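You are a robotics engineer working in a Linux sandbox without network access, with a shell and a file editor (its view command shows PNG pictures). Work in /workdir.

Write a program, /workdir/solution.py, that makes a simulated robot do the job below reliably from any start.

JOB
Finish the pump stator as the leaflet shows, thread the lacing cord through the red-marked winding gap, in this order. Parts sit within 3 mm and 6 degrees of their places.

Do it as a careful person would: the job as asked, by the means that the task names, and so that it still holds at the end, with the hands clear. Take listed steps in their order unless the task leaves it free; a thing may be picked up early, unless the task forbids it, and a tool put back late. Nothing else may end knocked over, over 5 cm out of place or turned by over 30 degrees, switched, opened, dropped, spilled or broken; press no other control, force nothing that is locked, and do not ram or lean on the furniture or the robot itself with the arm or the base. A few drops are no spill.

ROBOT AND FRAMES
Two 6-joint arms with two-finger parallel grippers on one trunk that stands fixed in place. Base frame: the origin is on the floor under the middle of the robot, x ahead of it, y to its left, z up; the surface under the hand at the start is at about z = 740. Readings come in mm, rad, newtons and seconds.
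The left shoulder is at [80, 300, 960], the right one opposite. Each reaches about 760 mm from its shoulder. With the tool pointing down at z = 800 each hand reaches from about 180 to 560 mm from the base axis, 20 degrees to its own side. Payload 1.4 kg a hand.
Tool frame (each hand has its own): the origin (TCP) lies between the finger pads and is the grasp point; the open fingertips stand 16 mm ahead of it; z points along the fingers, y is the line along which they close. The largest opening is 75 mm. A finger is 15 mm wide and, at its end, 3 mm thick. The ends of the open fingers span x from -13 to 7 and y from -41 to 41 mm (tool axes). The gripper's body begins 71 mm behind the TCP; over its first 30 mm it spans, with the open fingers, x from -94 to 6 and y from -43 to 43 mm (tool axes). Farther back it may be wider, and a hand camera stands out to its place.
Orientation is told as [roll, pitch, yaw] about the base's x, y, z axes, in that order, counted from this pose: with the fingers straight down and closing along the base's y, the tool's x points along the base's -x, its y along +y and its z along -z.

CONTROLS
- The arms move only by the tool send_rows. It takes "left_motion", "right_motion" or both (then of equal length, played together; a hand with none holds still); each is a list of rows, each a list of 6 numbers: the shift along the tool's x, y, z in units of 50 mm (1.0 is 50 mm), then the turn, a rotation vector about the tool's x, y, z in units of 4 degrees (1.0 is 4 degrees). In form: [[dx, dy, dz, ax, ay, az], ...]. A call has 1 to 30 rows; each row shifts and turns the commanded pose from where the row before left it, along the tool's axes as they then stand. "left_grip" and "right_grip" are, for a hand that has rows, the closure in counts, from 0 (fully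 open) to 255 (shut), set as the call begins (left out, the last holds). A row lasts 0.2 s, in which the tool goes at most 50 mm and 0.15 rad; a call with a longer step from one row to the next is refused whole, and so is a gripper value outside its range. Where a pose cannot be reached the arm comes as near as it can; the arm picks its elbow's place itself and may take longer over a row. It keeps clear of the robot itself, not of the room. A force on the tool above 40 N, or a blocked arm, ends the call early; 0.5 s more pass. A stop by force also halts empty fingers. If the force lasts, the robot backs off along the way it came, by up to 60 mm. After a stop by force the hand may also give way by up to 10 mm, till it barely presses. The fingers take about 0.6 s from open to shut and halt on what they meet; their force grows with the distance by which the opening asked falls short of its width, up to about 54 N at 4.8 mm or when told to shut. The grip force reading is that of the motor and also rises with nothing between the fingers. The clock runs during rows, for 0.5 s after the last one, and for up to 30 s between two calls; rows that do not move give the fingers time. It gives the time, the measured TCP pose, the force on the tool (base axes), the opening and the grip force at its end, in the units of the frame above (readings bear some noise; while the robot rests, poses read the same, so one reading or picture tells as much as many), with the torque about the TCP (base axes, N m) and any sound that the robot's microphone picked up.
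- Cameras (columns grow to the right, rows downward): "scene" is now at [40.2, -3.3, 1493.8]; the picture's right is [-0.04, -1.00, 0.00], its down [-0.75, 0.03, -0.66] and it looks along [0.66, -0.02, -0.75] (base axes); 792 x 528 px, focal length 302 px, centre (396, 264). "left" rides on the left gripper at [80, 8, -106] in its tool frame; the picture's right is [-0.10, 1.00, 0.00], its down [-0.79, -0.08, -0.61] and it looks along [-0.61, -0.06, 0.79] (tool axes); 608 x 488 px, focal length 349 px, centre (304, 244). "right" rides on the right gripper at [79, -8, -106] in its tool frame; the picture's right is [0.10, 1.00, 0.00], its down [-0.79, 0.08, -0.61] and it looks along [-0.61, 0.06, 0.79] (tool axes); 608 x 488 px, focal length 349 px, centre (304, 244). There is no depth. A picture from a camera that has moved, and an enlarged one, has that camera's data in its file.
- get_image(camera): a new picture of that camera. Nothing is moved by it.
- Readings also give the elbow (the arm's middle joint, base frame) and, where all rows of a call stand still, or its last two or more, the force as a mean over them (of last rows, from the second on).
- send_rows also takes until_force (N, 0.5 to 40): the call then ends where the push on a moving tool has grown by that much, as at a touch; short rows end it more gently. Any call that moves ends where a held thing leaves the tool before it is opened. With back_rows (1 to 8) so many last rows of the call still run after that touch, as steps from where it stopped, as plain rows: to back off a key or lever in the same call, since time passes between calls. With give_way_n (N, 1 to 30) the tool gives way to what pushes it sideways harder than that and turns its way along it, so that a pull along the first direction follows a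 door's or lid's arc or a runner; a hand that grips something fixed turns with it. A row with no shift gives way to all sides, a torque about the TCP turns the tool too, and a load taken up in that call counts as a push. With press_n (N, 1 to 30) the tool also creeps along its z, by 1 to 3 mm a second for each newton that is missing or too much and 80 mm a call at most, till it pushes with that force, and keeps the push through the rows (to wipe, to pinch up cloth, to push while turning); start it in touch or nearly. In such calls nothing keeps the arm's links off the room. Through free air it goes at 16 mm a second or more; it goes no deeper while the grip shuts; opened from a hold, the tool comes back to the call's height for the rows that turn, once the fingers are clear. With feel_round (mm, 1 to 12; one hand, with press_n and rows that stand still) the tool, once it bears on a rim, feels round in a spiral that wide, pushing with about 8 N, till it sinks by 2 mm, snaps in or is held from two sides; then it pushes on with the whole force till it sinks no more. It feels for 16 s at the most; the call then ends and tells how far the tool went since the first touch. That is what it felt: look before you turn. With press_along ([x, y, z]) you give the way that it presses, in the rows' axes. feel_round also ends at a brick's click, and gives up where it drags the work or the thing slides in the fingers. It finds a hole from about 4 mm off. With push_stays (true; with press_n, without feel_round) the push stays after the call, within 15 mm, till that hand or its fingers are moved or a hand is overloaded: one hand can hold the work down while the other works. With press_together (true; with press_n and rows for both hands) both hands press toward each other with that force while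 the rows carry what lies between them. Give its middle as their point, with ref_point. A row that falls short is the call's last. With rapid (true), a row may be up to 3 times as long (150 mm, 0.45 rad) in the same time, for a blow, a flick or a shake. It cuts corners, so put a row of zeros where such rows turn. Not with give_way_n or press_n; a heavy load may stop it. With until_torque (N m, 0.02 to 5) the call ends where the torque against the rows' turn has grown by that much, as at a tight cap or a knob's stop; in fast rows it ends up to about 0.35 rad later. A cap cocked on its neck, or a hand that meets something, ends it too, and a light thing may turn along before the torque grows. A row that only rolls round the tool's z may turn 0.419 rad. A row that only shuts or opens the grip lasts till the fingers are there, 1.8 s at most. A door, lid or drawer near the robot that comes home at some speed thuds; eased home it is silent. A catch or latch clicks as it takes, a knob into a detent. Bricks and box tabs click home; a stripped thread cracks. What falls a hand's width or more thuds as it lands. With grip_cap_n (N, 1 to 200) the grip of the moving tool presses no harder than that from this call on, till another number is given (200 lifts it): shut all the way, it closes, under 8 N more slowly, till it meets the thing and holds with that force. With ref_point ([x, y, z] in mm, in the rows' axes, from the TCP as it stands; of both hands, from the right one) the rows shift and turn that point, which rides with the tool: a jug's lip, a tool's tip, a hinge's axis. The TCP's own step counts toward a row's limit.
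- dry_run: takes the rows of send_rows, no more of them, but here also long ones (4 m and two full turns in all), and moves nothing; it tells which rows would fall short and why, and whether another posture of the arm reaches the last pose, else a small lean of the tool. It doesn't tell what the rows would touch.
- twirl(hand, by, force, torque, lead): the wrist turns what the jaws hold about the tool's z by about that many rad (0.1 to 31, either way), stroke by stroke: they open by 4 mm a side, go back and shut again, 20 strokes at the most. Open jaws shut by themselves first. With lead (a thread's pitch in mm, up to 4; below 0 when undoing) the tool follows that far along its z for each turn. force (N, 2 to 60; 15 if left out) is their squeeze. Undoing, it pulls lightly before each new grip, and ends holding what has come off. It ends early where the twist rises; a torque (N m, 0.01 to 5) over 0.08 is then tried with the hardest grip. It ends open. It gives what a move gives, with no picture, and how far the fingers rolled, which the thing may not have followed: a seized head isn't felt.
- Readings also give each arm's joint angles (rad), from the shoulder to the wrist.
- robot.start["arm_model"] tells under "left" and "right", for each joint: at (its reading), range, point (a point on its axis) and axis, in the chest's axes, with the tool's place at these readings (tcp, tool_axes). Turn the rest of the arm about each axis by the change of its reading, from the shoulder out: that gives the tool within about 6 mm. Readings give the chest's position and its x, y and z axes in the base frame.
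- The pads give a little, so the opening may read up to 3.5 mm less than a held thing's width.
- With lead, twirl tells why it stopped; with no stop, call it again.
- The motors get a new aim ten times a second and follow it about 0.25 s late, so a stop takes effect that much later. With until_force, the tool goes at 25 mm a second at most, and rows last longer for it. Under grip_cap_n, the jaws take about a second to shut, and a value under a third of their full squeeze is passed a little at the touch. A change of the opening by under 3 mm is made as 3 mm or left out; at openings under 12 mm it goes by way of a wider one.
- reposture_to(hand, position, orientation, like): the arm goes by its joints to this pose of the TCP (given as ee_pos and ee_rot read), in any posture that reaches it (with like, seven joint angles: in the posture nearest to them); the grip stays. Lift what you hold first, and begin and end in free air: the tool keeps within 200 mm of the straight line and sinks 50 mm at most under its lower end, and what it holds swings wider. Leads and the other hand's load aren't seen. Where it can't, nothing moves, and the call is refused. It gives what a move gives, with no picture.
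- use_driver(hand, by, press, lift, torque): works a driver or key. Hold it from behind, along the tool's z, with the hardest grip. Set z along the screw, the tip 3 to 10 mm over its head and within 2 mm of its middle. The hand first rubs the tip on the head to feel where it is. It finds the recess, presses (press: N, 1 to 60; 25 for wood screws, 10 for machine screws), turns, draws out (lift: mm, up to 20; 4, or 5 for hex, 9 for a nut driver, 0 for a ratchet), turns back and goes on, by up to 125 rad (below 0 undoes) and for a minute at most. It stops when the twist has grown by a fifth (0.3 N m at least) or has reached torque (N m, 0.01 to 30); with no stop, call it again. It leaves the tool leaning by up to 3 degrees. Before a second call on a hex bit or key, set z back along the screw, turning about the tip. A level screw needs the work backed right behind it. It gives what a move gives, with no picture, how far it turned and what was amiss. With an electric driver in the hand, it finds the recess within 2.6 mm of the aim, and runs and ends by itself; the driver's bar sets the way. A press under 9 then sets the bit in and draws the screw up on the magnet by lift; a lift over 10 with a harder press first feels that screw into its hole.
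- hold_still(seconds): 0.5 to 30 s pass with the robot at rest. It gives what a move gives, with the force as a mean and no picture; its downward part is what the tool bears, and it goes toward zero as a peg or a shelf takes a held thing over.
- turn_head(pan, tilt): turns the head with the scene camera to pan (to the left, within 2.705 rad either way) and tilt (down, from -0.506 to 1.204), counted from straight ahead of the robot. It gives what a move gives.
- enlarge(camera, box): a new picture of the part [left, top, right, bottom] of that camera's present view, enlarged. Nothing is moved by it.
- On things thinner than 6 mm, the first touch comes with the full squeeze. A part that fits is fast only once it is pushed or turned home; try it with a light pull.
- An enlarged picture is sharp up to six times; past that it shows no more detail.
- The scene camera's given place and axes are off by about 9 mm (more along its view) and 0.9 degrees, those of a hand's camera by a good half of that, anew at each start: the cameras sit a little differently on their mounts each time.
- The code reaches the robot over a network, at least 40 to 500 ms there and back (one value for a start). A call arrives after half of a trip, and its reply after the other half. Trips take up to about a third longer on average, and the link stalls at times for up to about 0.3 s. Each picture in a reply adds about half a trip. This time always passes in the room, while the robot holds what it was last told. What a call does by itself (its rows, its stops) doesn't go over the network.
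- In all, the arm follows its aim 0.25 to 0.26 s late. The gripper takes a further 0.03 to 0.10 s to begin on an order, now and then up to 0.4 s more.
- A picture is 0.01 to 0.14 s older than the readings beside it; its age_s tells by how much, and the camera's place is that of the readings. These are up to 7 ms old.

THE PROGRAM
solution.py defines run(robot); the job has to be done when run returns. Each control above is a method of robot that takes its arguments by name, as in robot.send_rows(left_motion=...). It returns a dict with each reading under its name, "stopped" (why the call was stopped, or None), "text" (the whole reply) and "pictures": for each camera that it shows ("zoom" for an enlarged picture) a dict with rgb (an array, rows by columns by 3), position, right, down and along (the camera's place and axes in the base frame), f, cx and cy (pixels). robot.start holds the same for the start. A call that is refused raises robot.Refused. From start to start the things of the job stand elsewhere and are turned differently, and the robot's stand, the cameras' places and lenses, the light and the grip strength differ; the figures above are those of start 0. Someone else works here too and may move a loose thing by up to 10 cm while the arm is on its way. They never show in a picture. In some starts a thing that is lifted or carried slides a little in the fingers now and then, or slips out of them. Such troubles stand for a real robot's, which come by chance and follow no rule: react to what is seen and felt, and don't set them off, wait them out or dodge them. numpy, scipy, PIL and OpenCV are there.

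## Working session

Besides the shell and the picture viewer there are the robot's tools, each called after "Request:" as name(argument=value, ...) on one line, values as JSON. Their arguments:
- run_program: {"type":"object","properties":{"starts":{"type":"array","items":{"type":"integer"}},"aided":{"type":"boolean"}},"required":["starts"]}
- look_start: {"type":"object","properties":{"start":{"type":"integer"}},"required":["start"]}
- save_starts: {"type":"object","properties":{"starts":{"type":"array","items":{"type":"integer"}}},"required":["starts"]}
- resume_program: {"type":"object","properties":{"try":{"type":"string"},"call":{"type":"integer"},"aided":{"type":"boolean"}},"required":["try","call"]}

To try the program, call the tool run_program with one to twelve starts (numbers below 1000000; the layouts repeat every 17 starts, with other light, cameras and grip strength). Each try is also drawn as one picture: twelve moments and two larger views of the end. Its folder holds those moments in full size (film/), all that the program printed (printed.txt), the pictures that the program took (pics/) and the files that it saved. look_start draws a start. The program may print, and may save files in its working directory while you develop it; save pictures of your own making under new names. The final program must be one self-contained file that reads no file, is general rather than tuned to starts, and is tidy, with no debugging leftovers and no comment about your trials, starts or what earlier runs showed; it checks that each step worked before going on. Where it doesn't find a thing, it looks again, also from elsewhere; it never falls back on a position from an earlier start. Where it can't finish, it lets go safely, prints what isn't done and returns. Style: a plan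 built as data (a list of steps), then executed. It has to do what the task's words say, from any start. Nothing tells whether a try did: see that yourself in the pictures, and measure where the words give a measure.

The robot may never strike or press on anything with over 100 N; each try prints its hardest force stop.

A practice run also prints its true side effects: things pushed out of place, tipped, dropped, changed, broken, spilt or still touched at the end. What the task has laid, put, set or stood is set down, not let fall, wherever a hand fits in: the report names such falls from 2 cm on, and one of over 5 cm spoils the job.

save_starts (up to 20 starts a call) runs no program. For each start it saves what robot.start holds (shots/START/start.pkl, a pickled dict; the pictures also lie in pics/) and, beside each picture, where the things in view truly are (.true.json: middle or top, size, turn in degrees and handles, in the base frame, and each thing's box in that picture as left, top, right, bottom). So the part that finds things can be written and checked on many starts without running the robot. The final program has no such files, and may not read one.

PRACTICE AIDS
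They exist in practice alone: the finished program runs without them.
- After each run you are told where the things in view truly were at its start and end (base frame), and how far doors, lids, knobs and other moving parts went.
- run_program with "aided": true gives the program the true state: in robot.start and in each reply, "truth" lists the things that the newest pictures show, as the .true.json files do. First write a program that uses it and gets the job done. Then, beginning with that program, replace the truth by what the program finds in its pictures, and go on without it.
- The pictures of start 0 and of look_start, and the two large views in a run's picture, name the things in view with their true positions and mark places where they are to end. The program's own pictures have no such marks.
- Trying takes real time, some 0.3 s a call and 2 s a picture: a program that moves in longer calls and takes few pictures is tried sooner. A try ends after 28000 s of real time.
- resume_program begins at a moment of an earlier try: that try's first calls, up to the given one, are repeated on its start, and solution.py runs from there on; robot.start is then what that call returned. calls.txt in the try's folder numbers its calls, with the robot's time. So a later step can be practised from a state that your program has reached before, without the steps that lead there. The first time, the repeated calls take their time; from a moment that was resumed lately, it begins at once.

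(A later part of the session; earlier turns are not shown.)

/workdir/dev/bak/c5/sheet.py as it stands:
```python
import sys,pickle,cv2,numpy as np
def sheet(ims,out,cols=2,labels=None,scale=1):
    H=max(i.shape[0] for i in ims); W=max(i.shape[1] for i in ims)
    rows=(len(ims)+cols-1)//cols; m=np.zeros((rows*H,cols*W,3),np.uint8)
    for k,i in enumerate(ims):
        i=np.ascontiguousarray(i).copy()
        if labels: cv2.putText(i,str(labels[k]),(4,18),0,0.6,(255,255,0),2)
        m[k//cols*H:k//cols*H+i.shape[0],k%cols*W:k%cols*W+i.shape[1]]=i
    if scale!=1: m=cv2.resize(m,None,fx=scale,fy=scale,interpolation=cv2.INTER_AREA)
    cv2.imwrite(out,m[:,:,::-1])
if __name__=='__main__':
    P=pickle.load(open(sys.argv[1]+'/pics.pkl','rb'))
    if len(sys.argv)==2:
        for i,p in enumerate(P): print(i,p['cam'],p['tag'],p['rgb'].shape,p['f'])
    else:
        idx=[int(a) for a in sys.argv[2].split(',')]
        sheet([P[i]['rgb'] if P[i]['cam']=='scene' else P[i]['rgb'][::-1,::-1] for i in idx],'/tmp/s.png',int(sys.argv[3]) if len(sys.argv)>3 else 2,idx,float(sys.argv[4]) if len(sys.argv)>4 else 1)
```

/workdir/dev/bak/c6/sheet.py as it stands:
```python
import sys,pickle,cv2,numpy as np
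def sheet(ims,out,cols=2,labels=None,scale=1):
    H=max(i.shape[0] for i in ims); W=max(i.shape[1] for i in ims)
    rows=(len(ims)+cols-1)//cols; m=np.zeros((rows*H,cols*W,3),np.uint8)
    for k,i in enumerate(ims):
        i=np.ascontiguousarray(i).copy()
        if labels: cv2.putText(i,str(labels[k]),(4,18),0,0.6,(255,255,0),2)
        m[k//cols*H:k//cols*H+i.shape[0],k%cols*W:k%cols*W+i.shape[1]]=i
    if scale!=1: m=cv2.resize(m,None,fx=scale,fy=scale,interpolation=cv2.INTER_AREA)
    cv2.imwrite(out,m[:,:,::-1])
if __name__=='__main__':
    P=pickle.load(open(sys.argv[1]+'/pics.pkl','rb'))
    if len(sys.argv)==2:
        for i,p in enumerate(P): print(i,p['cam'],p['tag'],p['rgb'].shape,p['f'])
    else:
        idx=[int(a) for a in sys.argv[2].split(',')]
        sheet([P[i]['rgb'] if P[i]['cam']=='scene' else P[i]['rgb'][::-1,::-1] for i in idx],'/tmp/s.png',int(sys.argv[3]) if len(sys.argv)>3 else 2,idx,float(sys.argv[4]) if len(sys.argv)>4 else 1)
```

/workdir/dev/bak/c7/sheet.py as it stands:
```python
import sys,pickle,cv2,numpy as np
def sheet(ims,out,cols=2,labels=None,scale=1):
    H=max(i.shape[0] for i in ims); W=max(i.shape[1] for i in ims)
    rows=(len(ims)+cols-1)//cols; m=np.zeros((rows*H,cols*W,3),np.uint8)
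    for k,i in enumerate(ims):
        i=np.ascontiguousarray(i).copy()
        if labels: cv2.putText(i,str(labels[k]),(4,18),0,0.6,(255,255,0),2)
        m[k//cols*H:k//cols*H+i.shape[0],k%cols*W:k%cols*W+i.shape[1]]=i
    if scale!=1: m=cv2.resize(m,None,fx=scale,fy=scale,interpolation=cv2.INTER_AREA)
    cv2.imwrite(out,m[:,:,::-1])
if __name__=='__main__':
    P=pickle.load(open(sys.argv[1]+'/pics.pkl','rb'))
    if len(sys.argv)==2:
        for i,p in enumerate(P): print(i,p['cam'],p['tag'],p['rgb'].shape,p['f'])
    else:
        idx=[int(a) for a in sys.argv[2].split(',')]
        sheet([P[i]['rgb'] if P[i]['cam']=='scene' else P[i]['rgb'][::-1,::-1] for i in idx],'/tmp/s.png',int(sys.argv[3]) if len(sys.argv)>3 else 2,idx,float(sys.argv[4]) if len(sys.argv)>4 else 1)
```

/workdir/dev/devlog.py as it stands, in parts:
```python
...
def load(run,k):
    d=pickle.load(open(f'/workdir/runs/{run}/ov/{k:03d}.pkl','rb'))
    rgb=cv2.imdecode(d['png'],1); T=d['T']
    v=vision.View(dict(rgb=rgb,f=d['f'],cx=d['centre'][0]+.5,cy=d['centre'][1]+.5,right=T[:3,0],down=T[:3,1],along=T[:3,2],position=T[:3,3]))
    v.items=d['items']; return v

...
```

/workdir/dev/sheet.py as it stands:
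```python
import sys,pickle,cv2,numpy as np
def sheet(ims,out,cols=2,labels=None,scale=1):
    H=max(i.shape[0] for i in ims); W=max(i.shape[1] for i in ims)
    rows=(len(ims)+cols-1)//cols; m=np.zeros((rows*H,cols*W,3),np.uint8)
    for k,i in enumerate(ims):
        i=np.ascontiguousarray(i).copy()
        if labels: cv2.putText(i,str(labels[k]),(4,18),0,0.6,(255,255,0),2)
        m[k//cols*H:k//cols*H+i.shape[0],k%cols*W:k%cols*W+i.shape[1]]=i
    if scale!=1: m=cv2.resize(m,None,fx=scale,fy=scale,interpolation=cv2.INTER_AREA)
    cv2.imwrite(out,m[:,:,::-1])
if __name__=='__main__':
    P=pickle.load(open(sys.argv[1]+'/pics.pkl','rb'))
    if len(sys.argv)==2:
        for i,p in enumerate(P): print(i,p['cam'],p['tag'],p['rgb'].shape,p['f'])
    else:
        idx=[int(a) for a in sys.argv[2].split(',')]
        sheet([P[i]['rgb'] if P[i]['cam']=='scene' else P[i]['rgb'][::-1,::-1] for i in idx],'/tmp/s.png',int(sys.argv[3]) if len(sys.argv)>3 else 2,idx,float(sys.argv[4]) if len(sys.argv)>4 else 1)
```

Request:
run_program(starts=[51,52,53,54,57,58,67,55], aided=true)

```text
start 51: the program ran to its end; ended at 1404 s after 855 calls; force stops 0; side effects: none; picture: runs/025_start51/film.png
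truly, at the start (base frame, mm): slot wedge middle [546.0, 365.0, 779.0], turned -90.0 degrees; slot wedge middle [546.0, 329.0, 779.0], turned -90.0 degrees; slot wedge middle [546.0, 293.0, 779.0], turned -90.0 degrees; slot wedge middle [546.0, 257.0, 779.0], turned -90.0 degrees; slot wedge middle [546.0, 221.0, 779.0], turned -90.0 degrees; slot wedge middle [546.0, 185.0, 779.0], turned -90.0 degrees; phase separator middle [525.0, -200.0, 766.0], turned -90.0 degrees; phase separator middle [525.0, -248.0, 766.0], turned -90.0 degrees; phase separator middle [525.0, -296.0, 766.0], turned -90.0 degrees; red lead sleeve middle [525.0, -382.0, 782.0], turned -90.0 degrees; blue lead sleeve middle [525.0, -345.0, 782.0], turned -90.0 degrees; lacing cord middle [500.0, -54.0, 772.0]; red-marked winding gap top [554.0, 4.0, 843.0], turned -45.0 degrees; lacing bodkin middle [517.0, -105.0, 755.0], turned -91.0 degrees; yellow patch lead middle [500.0, 549.0, 743.0]; blue patch lead middle [600.0, 549.0, 743.0]
truly, at the end (base frame, mm): slot wedge middle [632.0, 69.0, 813.0], turned -55.0 degrees; slot wedge middle [639.0, 37.0, 813.0], turned -101.0 degrees; slot wedge middle [620.0, 8.0, 813.0], turned -148.0 degrees; slot wedge middle [639.0, 54.0, 813.0], turned -80.0 degrees; slot wedge middle [632.0, 20.0, 813.0], turned -123.0 degrees; slot wedge middle [620.0, 82.0, 813.0], turned -34.0 degrees; phase separator middle [650.0, 66.0, 868.0], turned -69.0 degrees; phase separator middle [650.0, 22.0, 867.0], turned -114.0 degrees; phase separator middle [618.0, -9.0, 867.0], turned -158.0 degrees; red lead sleeve middle [621.0, 106.0, 896.0], turned -79.0 degrees; yellow lead sleeve middle [595.0, 110.0, 896.0], turned 34.0 degrees; blue lead sleeve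 middle [570.0, 107.0, 896.0], turned 19.0 degrees; lacing cord middle [524.0, 26.0, 823.0]; red-marked winding gap top [554.0, 4.0, 843.0], turned -45.0 degrees; yellow patch lead middle [500.0, 549.0, 743.0]; yellow plug middle [474.0, 660.0, 746.0], turned 0.0 degrees

start 52: the program ran to its end; ended at 2258 s after 1271 calls; force stops 0; side effects: none; picture: runs/025_start52/film.png
truly, at the start (base frame, mm): slot wedge middle [496.0, 365.0, 779.0], turned -90.0 degrees; slot wedge middle [496.0, 329.0, 779.0], turned -90.0 degrees; slot wedge middle [496.0, 293.0, 779.0], turned -90.0 degrees; slot wedge middle [496.0, 257.0, 779.0], turned -90.0 degrees; slot wedge middle [496.0, 221.0, 779.0], turned -90.0 degrees; slot wedge middle [496.0, 185.0, 779.0], turned -90.0 degrees; phase separator middle [475.0, -200.0, 766.0], turned -90.0 degrees; phase separator middle [475.0, -248.0, 766.0], turned -90.0 degrees; phase separator middle [475.0, -296.0, 766.0], turned -90.0 degrees; red lead sleeve middle [475.0, -382.0, 782.0], turned -90.0 degrees; yellow lead sleeve middle [475.0, -419.0, 782.0], turned -90.0 degrees; blue lead sleeve middle [475.0, -345.0, 782.0], turned -90.0 degrees; lacing cord middle [454.0, -55.0, 772.0]; red-marked winding gap top [504.0, 4.0, 843.0], turned -45.0 degrees; lacing bodkin middle [488.0, -113.0, 746.0], turned -91.0 degrees; yellow patch lead middle [450.0, 549.0, 743.0]
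truly, at the end (base frame, mm): slot wedge middle [589.0, 36.0, 813.0], turned -103.0 degrees; slot wedge middle [582.0, 20.0, 813.0], turned -123.0 degrees; slot wedge middle [589.0, 53.0, 813.0], turned -81.0 degrees; slot wedge middle [582.0, 70.0, 813.0], turned -57.0 degrees; slot wedge middle [570.0, 8.0, 813.0], turned -145.0 degrees; slot wedge middle [570.0, 82.0, 813.0], turned -32.0 degrees; phase separator middle [600.0, 68.0, 868.0], turned -68.0 degrees; phase separator middle [600.0, 23.0, 867.0], turned -113.0 degrees; phase separator middle [570.0, -10.0, 868.0], turned -156.0 degrees; red lead sleeve middle [570.0, 105.0, 896.0], turned -12.0 degrees; yellow lead sleeve middle [545.0, 112.0, 896.0], turned 90.0 degrees; blue lead sleeve middle [521.0, 106.0, 896.0], turned -73.0 degrees; lacing cord middle [466.0, 26.0, 823.0]; red-marked winding gap top [504.0, 4.0, 843.0], turned -45.0 degrees; yellow patch lead middle [450.0, 549.0, 743.0]; yellow plug middle [424.0, 660.0, 746.0], turned 0.0 degrees

start 53: the program ran to its end; ended at 481 s after 234 calls; force stops 0; side effects: none; picture: runs/025_start53/film.png
truly, at the start (base frame, mm): slot wedge middle [496.0, 315.0, 779.0], turned -90.0 degrees; slot wedge middle [496.0, 279.0, 779.0], turned -90.0 degrees; slot wedge middle [496.0, 243.0, 779.0], turned -90.0 degrees; slot wedge middle [496.0, 207.0, 779.0], turned -90.0 degrees; slot wedge middle [496.0, 171.0, 779.0], turned -90.0 degrees; slot wedge middle [496.0, 135.0, 779.0], turned -90.0 degrees; phase separator middle [475.0, -250.0, 766.0], turned -90.0 degrees; phase separator middle [475.0, -298.0, 766.0], turned -90.0 degrees; phase separator middle [475.0, -346.0, 766.0], turned -90.0 degrees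; red lead sleeve middle [475.0, -432.0, 782.0], turned -90.0 degrees; yellow lead sleeve middle [475.0, -469.0, 782.0], turned -90.0 degrees; blue lead sleeve middle [475.0, -395.0, 782.0], turned -90.0 degrees; lacing cord middle [453.0, -103.0, 772.0]; red-marked winding gap top [504.0, -46.0, 843.0], turned -45.0 degrees; lacing bodkin middle [481.0, -153.0, 755.0], turned -86.0 degrees; yellow patch lead middle [450.0, 499.0, 743.0]
truly, at the end (base frame, mm): slot wedge middle [496.0, 315.0, 779.0], turned -90.0 degrees; slot wedge middle [496.0, 279.0, 779.0], turned -90.0 degrees; slot wedge middle [496.0, 243.0, 779.0], turned -90.0 degrees; slot wedge middle [437.0, 219.0, 741.0], turned 93.0 degrees; slot wedge middle [496.0, 171.0, 779.0], turned -90.0 degrees; slot wedge middle [589.0, 4.0, 813.0], turned 103.0 degrees; phase separator middle [475.0, -250.0, 766.0], turned -90.0 degrees; phase separator middle [475.0, -298.0, 766.0], turned -90.0 degrees; phase separator middle [475.0, -346.0, 766.0], turned -90.0 degrees; red lead sleeve middle [570.0, 56.0, 896.0], turned -92.0 degrees; yellow lead sleeve middle [475.0, -469.0, 782.0], turned -90.0 degrees; blue lead sleeve middle [475.0, -395.0, 782.0], turned -90.0 degrees; lacing cord middle [453.0, -103.0, 772.0]; red-marked winding gap top [504.0, -46.0, 843.0], turned -45.0 degrees; lacing bodkin middle [481.0, -153.0, 755.0], turned -86.0 degrees; pump stator leaflet middle [843.0, -129.0, 873.0], turned -91.0 degrees

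start 54: the program ran to its end; ended at 2285 s after 1093 calls; force stops 0; side effects: none; picture: runs/025_start54/film.png
truly, at the start (base frame, mm): slot wedge middle [546.0, 315.0, 779.0], turned -90.0 degrees; slot wedge middle [546.0, 279.0, 779.0], turned -90.0 degrees; slot wedge middle [546.0, 243.0, 779.0], turned -90.0 degrees; slot wedge middle [546.0, 207.0, 779.0], turned -90.0 degrees; slot wedge middle [546.0, 171.0, 779.0], turned -90.0 degrees; slot wedge middle [546.0, 135.0, 779.0], turned -90.0 degrees; phase separator middle [525.0, -250.0, 766.0], turned -90.0 degrees; phase separator middle [525.0, -298.0, 766.0], turned -90.0 degrees; phase separator middle [525.0, -346.0, 766.0], turned -90.0 degrees; red lead sleeve middle [525.0, -432.0, 782.0], turned -90.0 degrees; yellow lead sleeve middle [525.0, -469.0, 782.0], turned -90.0 degrees; blue lead sleeve middle [525.0, -395.0, 782.0], turned -90.0 degrees; lacing cord middle [503.0, -104.0, 772.0]; red-marked winding gap top [554.0, -46.0, 843.0], turned -45.0 degrees; yellow patch lead middle [500.0, 499.0, 743.0]; blue patch lead middle [600.0, 499.0, 743.0]
truly, at the end (base frame, mm): slot wedge middle [639.0, 4.0, 813.0], turned -77.0 degrees; slot wedge middle [632.0, 20.0, 813.0], turned -58.0 degrees; slot wedge middle [620.0, -42.0, 813.0], turned -146.0 degrees; slot wedge middle [639.0, -13.0, 813.0], turned -101.0 degrees; slot wedge middle [632.0, -30.0, 813.0], turned -125.0 degrees; slot wedge middle [620.0, 32.0, 813.0], turned -31.0 degrees; phase separator middle [651.0, 16.0, 868.0], turned -68.0 degrees; phase separator middle [617.0, -60.0, 868.0], turned -160.0 degrees; phase separator middle [650.0, -28.0, 868.0], turned -113.0 degrees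; red lead sleeve middle [621.0, 56.0, 896.0], turned -51.0 degrees; yellow lead sleeve middle [595.0, 60.0, 896.0], turned -31.0 degrees; blue lead sleeve middle [571.0, 56.0, 896.0], turned 18.0 degrees; lacing cord middle [521.0, -12.0, 823.0]; red-marked winding gap top [554.0, -46.0, 843.0], turned -45.0 degrees; yellow patch lead middle [500.0, 499.0, 743.0]; yellow plug middle [474.0, 610.0, 746.0], turned 0.0 degrees

start 57: the program ran to its end; ended at 2050 s after 1391 calls; force stops 0; side effects: none; picture: runs/025_start57/film.png
truly, at the start (base frame, mm): slot wedge middle [496.0, 415.0, 779.0], turned -90.0 degrees; slot wedge middle [496.0, 379.0, 779.0], turned -90.0 degrees; slot wedge middle [496.0, 343.0, 779.0], turned -90.0 degrees; slot wedge middle [496.0, 307.0, 779.0], turned -90.0 degrees; slot wedge middle [496.0, 271.0, 779.0], turned -90.0 degrees; slot wedge middle [496.0, 235.0, 779.0], turned -90.0 degrees; phase separator middle [475.0, -150.0, 766.0], turned -90.0 degrees; phase separator middle [475.0, -198.0, 766.0], turned -90.0 degrees; phase separator middle [475.0, -246.0, 766.0], turned -90.0 degrees; red lead sleeve middle [475.0, -332.0, 782.0], turned -90.0 degrees; yellow lead sleeve middle [475.0, -369.0, 782.0], turned -90.0 degrees; blue lead sleeve middle [475.0, -295.0, 782.0], turned -90.0 degrees; lacing cord middle [451.0, -5.0, 772.0]; red-marked winding gap top [504.0, 54.0, 843.0], turned -45.0 degrees; yellow patch lead middle [450.0, 599.0, 743.0]; yellow plug middle [424.0, 710.0, 746.0], turned 0.0 degrees
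truly, at the end (base frame, mm): slot wedge middle [589.0, 104.0, 813.0], turned -80.0 degrees; slot wedge middle [589.0, 86.0, 813.0], turned -102.0 degrees; slot wedge middle [570.0, 58.0, 813.0], turned -144.0 degrees; slot wedge middle [570.0, 132.0, 813.0], turned -34.0 degrees; slot wedge middle [582.0, 70.0, 813.0], turned -124.0 degrees; slot wedge middle [582.0, 120.0, 813.0], turned -56.0 degrees; phase separator middle [600.0, 117.0, 868.0], turned -68.0 degrees; phase separator middle [601.0, 73.0, 868.0], turned -112.0 degrees; phase separator middle [568.0, 40.0, 868.0], turned -155.0 degrees; red lead sleeve middle [571.0, 156.0, 896.0], turned -76.0 degrees; yellow lead sleeve middle [545.0, 160.0, 896.0], turned 40.0 degrees; blue lead sleeve middle [520.0, 156.0, 896.0], turned -64.0 degrees; lacing cord middle [472.0, 76.0, 823.0]; red-marked winding gap top [504.0, 54.0, 843.0], turned -45.0 degrees; yellow patch lead middle [450.0, 599.0, 743.0]; yellow plug middle [424.0, 710.0, 746.0], turned 0.0 degrees

start 58: the program ran to its end; ended at 1301 s after 701 calls; force stops 0; side effects: none; picture: runs/025_start58/film.png
truly, at the start (base frame, mm): slot wedge middle [446.0, 465.0, 779.0], turned -90.0 degrees; slot wedge middle [446.0, 429.0, 779.0], turned -90.0 degrees; slot wedge middle [446.0, 393.0, 779.0], turned -90.0 degrees; slot wedge middle [446.0, 357.0, 779.0], turned -90.0 degrees; slot wedge middle [446.0, 321.0, 779.0], turned -90.0 degrees; slot wedge middle [446.0, 285.0, 779.0], turned -90.0 degrees; phase separator middle [425.0, -100.0, 766.0], turned -90.0 degrees; phase separator middle [425.0, -148.0, 766.0], turned -90.0 degrees; phase separator middle [425.0, -196.0, 766.0], turned -90.0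 degrees; red lead sleeve middle [425.0, -282.0, 782.0], turned -90.0 degrees; yellow lead sleeve middle [425.0, -319.0, 782.0], turned -90.0 degrees; blue lead sleeve middle [425.0, -245.0, 782.0], turned -90.0 degrees; lacing cord middle [400.0, 45.0, 773.0]; red-marked winding gap top [454.0, 104.0, 843.0], turned -45.0 degrees; lacing bodkin middle [419.0, -19.0, 755.0], turned -89.0 degrees; pump stator leaflet middle [764.0, 241.0, 873.0], turned -82.0 degrees
truly, at the end (base frame, mm): slot wedge middle [532.0, 170.0, 813.0], turned -56.0 degrees; slot wedge middle [520.0, 182.0, 813.0], turned -32.0 degrees; slot wedge middle [539.0, 153.0, 813.0], turned -80.0 degrees; slot wedge middle [539.0, 137.0, 813.0], turned -101.0 degrees; slot wedge middle [520.0, 108.0, 813.0], turned -146.0 degrees; slot wedge middle [532.0, 120.0, 813.0], turned -123.0 degrees; phase separator middle [550.0, 167.0, 867.0], turned -68.0 degrees; phase separator middle [549.0, 122.0, 868.0], turned -113.0 degrees; phase separator middle [518.0, 91.0, 867.0], turned -157.0 degrees; red lead sleeve middle [521.0, 206.0, 896.0], turned 10.0 degrees; yellow lead sleeve middle [495.0, 211.0, 896.0], turned -78.0 degrees; blue lead sleeve middle [470.0, 206.0, 896.0], turned -20.0 degrees; lacing cord middle [418.0, 127.0, 822.0]; red-marked winding gap top [454.0, 104.0, 843.0], turned -45.0 degrees; yellow patch lead middle [400.0, 649.0, 743.0]; lacing bodkin middle [385.0, 210.0, 741.0], turned -133.0 degrees

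start 67: the program ran to its end; ended at 1481 s after 747 calls; force stops 0; side effects: none; picture: runs/025_start67/film.png
truly, at the start (base frame, mm): slot wedge middle [446.0, 465.0, 779.0], turned -90.0 degrees; slot wedge middle [446.0, 429.0, 779.0], turned -90.0 degrees; slot wedge middle [446.0, 393.0, 779.0], turned -90.0 degrees; slot wedge middle [446.0, 357.0, 779.0], turned -90.0 degrees; slot wedge middle [446.0, 321.0, 779.0], turned -90.0 degrees; slot wedge middle [446.0, 285.0, 779.0], turned -90.0 degrees; phase separator middle [425.0, -100.0, 766.0], turned -90.0 degrees; phase separator middle [425.0, -148.0, 766.0], turned -90.0 degrees; phase separator middle [425.0, -196.0, 766.0], turned -90.0 degrees; red lead sleeve middle [425.0, -282.0, 782.0], turned -90.0 degrees; yellow lead sleeve middle [425.0, -319.0, 782.0], turned -90.0 degrees; blue lead sleeve middle [425.0, -245.0, 782.0], turned -90.0 degrees; lacing cord middle [406.0, 47.0, 772.0]; red-marked winding gap top [454.0, 104.0, 843.0], turned -45.0 degrees; lacing bodkin middle [443.0, -6.0, 742.0], turned -90.0 degrees; blue patch lead middle [500.0, 649.0, 743.0]
truly, at the end (base frame, mm): slot wedge middle [532.0, 170.0, 813.0], turned -56.0 degrees; slot wedge middle [520.0, 182.0, 813.0], turned -35.0 degrees; slot wedge middle [539.0, 154.0, 813.0], turned -80.0 degrees; slot wedge middle [539.0, 136.0, 813.0], turned -101.0 degrees; slot wedge middle [533.0, 120.0, 813.0], turned -124.0 degrees; slot wedge middle [519.0, 108.0, 813.0], turned -148.0 degrees; phase separator middle [550.0, 166.0, 867.0], turned -68.0 degrees; phase separator middle [550.0, 121.0, 868.0], turned -113.0 degrees; phase separator middle [518.0, 91.0, 868.0], turned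 -158.0 degrees; red lead sleeve middle [520.0, 205.0, 896.0], turned 11.0 degrees; yellow lead sleeve middle [495.0, 212.0, 896.0], turned 34.0 degrees; blue lead sleeve middle [470.0, 206.0, 896.0], turned -33.0 degrees; lacing cord middle [421.0, 126.0, 823.0]; red-marked winding gap top [454.0, 104.0, 843.0], turned -45.0 degrees; yellow patch lead middle [400.0, 649.0, 743.0]; lacing bodkin middle [387.0, 215.0, 741.0], turned -118.0 degrees

start 55: the program ran to its end; ended at 1656 s after 929 calls; force stops 0; side effects: none; picture: runs/025_start55/film.png
truly, at the start (base frame, mm): slot wedge middle [496.0, 365.0, 779.0], turned -90.0 degrees; slot wedge middle [496.0, 329.0, 779.0], turned -90.0 degrees; slot wedge middle [496.0, 293.0, 779.0], turned -90.0 degrees; slot wedge middle [496.0, 257.0, 779.0], turned -90.0 degrees; slot wedge middle [496.0, 221.0, 779.0], turned -90.0 degrees; slot wedge middle [496.0, 185.0, 779.0], turned -90.0 degrees; phase separator middle [475.0, -200.0, 766.0], turned -90.0 degrees; phase separator middle [475.0, -248.0, 766.0], turned -90.0 degrees; phase separator middle [475.0, -296.0, 766.0], turned -90.0 degrees; red lead sleeve middle [475.0, -382.0, 782.0], turned -90.0 degrees; yellow lead sleeve middle [475.0, -419.0, 782.0], turned -90.0 degrees; blue lead sleeve middle [475.0, -345.0, 782.0], turned -90.0 degrees; lacing cord middle [453.0, -54.0, 772.0]; red-marked winding gap top [504.0, 4.0, 843.0], turned -45.0 degrees; lacing bodkin middle [479.0, -106.0, 755.0], turned -87.0 degrees; yellow patch lead middle [450.0, 549.0, 743.0]
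truly, at the end (base frame, mm): slot wedge middle [589.0, 53.0, 813.0], turned -77.0 degrees; slot wedge middle [582.0, 20.0, 813.0], turned -125.0 degrees; slot wedge middle [589.0, 36.0, 813.0], turned -101.0 degrees; slot wedge middle [570.0, 8.0, 813.0], turned -144.0 degrees; slot wedge middle [582.0, 70.0, 813.0], turned -57.0 degrees; slot wedge middle [570.0, 82.0, 813.0], turned -34.0 degrees; phase separator middle [601.0, 66.0, 868.0], turned -69.0 degrees; phase separator middle [599.0, 21.0, 868.0], turned -113.0 degrees; phase separator middle [567.0, -10.0, 868.0], turned -159.0 degrees; red lead sleeve middle [570.0, 106.0, 896.0], turned -76.0 degrees; yellow lead sleeve middle [544.0, 111.0, 896.0], turned -30.0 degrees; blue lead sleeve middle [520.0, 106.0, 896.0], turned 20.0 degrees; lacing cord middle [473.0, 26.0, 823.0]; red-marked winding gap top [504.0, 4.0, 843.0], turned -45.0 degrees; yellow patch lead middle [450.0, 549.0, 743.0]; yellow plug middle [476.0, 660.0, 746.0], turned 0.0 degrees
```

```bash
cd /workdir/dev; for s in 51 52 54 55 57 58 67; do ./sm 025_start$s 900; done; cat > /tmp/end.py <<'E'
import sys,glob,cv2,devlog
from sheet import sheet
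ims=[];names=[]
for run in sys.argv[1:]:
    k=int(sorted(glob.glob(f'/workdir/runs/{run}/ov/*.pkl'),key=lambda p:int(p.split('/')[-1][:-4]))[-1].split('/')[-1][:-4])
    im=devlog.load(run,k).rgb; ims.append(im[:, 100:700]); names.append(run)
sheet(ims,'/tmp/s.png',4,names,0.62)
E
./py /tmp/end.py 025_start{51,52,54,55,57,58,67}; ./lg 025_start53 "capped" 60 170 | grep -v "rests\|vantage\|route\|stator\|CHECK" | head -50
```

```text
025_start51 | 5 c31 t79 l5r35l29r7 e | 6 c105 t231 l8 e | 7 c144 t291 l5 e | 8 c186 t353 l5 e | 9 c223 t408 l5 e | 10 c272 t477 l5 e | 11 c310 t531 l68 e N | 12 c376 t626 l68r32 S e | 13 c439 t738 r20 e | 14 c501 t823 r7 e | 15 c548 t894 r16 e? e | 16 c629 t998 r15 e | 17 c678 t1078 | 18 c685 t1104 r23 S e? SW S SW e | 19 c781 t1262 | 20 c824 t1343 | 21 c829 t1355 | 22 c852 t1396
025_start52 !not_all_parts_are_to_be_seen*5 | 5 c309 t532 r7 e | 6 c356 t614 l6 e | 7 c396 t687 l5 e | 8 c433 t750 l5 e? e | 9 c486 t835 l5 e | 10 c521 t897 l5 e?*2 SW S e | 11 c612 t1038 l68 e N | 12 c681 t1162 r12 S e | 13 c746 t1287 r20 e?*4 S e? SW S e | 14 c944 t1623 r15 e | 15 c1008 t1734 r15 e? e | 16 c1086 t1864 r4 e | 17 c1152 t1978 | 18 c1163 t2024 r137 e | 19 c1210 t2116 | 20 c1247 t2197 | 21 c1252 t2211 | 22 c1269 t2250
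025_start54 | 5 c30 t84 r6 e | 6 c76 t160 l7r53l10 e | 7 c141 t295 l6 e | 8 c177 t357 l6 e?*4 e | 9 c314 t546 l5 e | 10 c354 t612 l6 e | 11 c397 t679 r30l69 S e | 12 c463 t800 r56l83r32 e | 13 c539 t954 r66l32 S e | 14 c595 t1079 r6 e | 15 c649 t1170 r6 e | 16 c704 t1254 r14 e | 17 c755 t1335 | 18 c762 t1371 r166l82r40 !no_grip_takes_it_there  !no_grip_takes_it_there  !no_grip_takes_it_there  e | 19 c986 t2061 | 20 c1063 t2219 | 21 c1068 t2232 | 22 c1090 t2276
025_start55 | 5 c31 t87 r8 e | 6 c67 t151 l5 e | 7 c105 t217 l5 e | 8 c140 t275 l5 e?*5 e | 9 c296 t496 l5 e? e | 10 c354 t582 l5 e | 11 c390 t642 l68 e N*4 | 12 c519 t903 l67r33 !left_arm_was_stoppe_stoppe_in_  S*2 e | 13 c588 t1027 r20 e | 14 c634 t1107 r16 e | 15 c686 t1193 r6 e | 16 c739 t1284 r14 e | 17 c804 t1394 | 18 c811 t1425 r37 e | 19 c859 t1510 | 20 c901 t1592 | 21 c906 t1606 | 22 c927 t1647
025_start57 | 5 c32 t84 l4r36l61r6 e | 6 c109 t243 l5 e?*6 !slot_wedge_would_not_go_in  e?*6 !slot_wedge_would_not_go_in  e?*5 e | 7 c485 t711 l5 e | 8 c534 t780 l5 e?*2 e | 9 c621 t893 l5 e?*4 e | 10 c758 t1074 l5 e | 11 c798 t1137 l68 e N | 12 c879 t1268 r30 e | 13 c923 t1337 r20 e S | 14 c966 t1404 r16 e?*3 e | 15 c1104 t1586 r16 e?*2 e | 16 c1223 t1738 r5 e | 17 c1270 t1815 | 18 c1277 t1845 r122 e | 19 c1324 t1923 | 20 c1362 t1990 | 21 c1367 t2002 | 22 c1388 t2040
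025_start58 | 5 c30 t86 l5 e | 6 c65 t147 l5 e | 7 c100 t207 l5 e | 8 c135 t265 l5 e | 9 c170 t324 l5 e | 10 c213 t394 l5 e | 11 c248 t456 l55 e | 12 c291 t526 r4 S e | 13 c362 t675 r12 e | 14 c413 t760 l4 e | 15 c461 t850 r7 e S | 16 c526 t955 l13 e | 17 c569 t1037 | 18 c575 t1059 r126 S*2 e | 19 c636 t1159 | 20 c671 t1229 | 21 c676 t1243 | 22 c698 t1287
025_start67 | 5 c31 t83 l5 e | 6 c67 t146 l5 e | 7 c111 t217 l5 e | 8 c147 t278 l5 e | 9 c186 t343 l5 e | 10 c223 t405 l5 e | 11 c261 t472 l55 e | 12 c305 t543 r30 e | 13 c347 t615 r12 e | 14 c392 t688 l14 e | 15 c433 t767 r16 e | 16 c482 t854 l13 e? e | 17 c557 t980 | 18 c564 t1018 r158l38 S e | 19 c673 t1340 | 20 c723 t1425 | 21 c728 t1439 | 22 c745 t1477
  149 c41 t108 capped 8.60 
  153 c42 t111 pull True None 8.60 [ 3.92  0.02 -1.94] 
  156 c43 t114 pull True None 8.60 [ 1.87 -0.34 -1.18] 
  161 c44 t116 pull True None 8.60 [ 1.41  0.06 -1.76] 
  165 c46 t120 ===== 99 drop slot wedge at 11.25 degrees 
  165 c46 t120 chain 3.57 [('right', 5)] 33.00 
  178 c50 t133 look right slot wedge 0.87 77 [ 2.56  1.43  0.36 -0.28 -0.07 -0.13] [2.14 1.42 1.41] [ov14]
  186 c54 t140 look right slot wedge 0.94 84 [ 1.54  0.31  2.11  1.01 -0.95 -0.12] [1.42 0.18 0.13] [ov15]
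  191 c57 t145 closed 7.70 [ 0.27  0.41  0.05  0.02 -0.03  0.43] [0.81 1.03 0.29] 
  198 c59 t148 held slot wedge 1.00 106 [ 0.66 -0.2   0.24 -0.2  -0.35 -0.01] [ov16]
  224 c70 t165 TRUTH slot wedge [-108.  224.  -94.] t90 y93 | slot wedge [-125.   73.  -94.] t90 y-51 
  232 c72 t171 lying slot wedge [((0.48), (0.89), ([-127.,   71.,  -89.]), ([-0.77, -0.64,  0.01])), ((0.46), (0.92), ([-111.,  222.,  -89.]), ([-1.  , -0.07,  0.01])), (
  239 c74 t176 study [(0, (0.92), (0.97), ([-128.9,   71.7,  -94. ]), ([1.  , 0.  , 0.01])), (0, (0.54), (0.56), ([-130.1,   73.8,  -92.6]), ([ 0. , -1. ,  0.1]))] [ov19]
  243 c76 t181 study [((0.92), (0.94), (1.0), ([-128.3,   72.2,  -95.2]), ([1.  , 0.01, 0.  ])), ((0.54), (0.46), (0.48), ([-129.8,   74. ,  -92.7]), ([ 0., -1.,  0.]))] 
  243 c76 t181 TRUTH slot wedge [-108.  224.  -94.] t90 y93 | slot wedge [-125.   73.  -94.] t90 y-51 
  246 c76 t181 chain 42.86 [('left', 63), ('right', 5)] 33.00 
  254 c78 t188 look left slot wedge 0.99 134 [ 0.57  0.67 -0.04 -0.42  0.1  -0.46] [1.15 0.68 1.52] [ov22]
  261 c82 t196 look left slot wedge 0.98 132 [ 1.57  0.97 -0.45 -0.31 -0.78  0.39] [0.24 0.18 0.49] [ov23]
  272 c89 t208 closed 7.70 [-1.18  0.73 -1.08 -0.48 -0.31  0.62] [ 0.08 -1.11  1.69] 
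  278 c91 t211 held slot wedge 0.98 97 [ 0.2  -0.06  1.72 -0.1   0.88 -0.08] [ov24]
  279 c91 t211 chain 28.00 [('left', 64), ('right', 5)] 33.00 
  295 c94 t222 held slot wedge 0.98 97 [ 0.   -0.02  1.61 -0.12  1.08 -0.13] [ov25]
  308 c96 t228 look right slot wedge 0.98 97 [ 1.69  3.48 -1.2   0.44 -0.66  0.38] [1.03 1.05 0.52] [ov26]
  318 c99 t235 look right slot wedge 0.96 95 [ 0.7  -0.82  0.45  0.11 -0.3   0.07] [0.17 0.4  0.11] [ov27]
  322 c101 t239 closed 7.70 [-0.03  0.4  -1.09 -0.03 -0.05  0.27] [-0.86 -0.69  0.31] 
  327 c104 t243 held slot wedge 0.99 111 [-0.51 -0.39  0.05 -0.38  0.28 -0.03] [ov28]
  328 c104 t243 chain 2.20 [('right', 64)] 30.00 
  341 c107 t252 held slot wedge 0.96 104 [ 0.78 -0.09 -0.15 -0.11 -0.46  0.03] [ov30]
  353 c113 t260 held slot wedge 0.75 84 [ 0.1  -0.06 -0.06 -0.1  -0.    0.12] [ov32]
  360 c117 t265 held slot wedge 0.82 92 [-0.02 -0.07 -0.06 -0.12  0.06  0.15] [ov34]
  360 c117 t265 AT 3.59 [ 0.31 -0.44  0.  ] 
```

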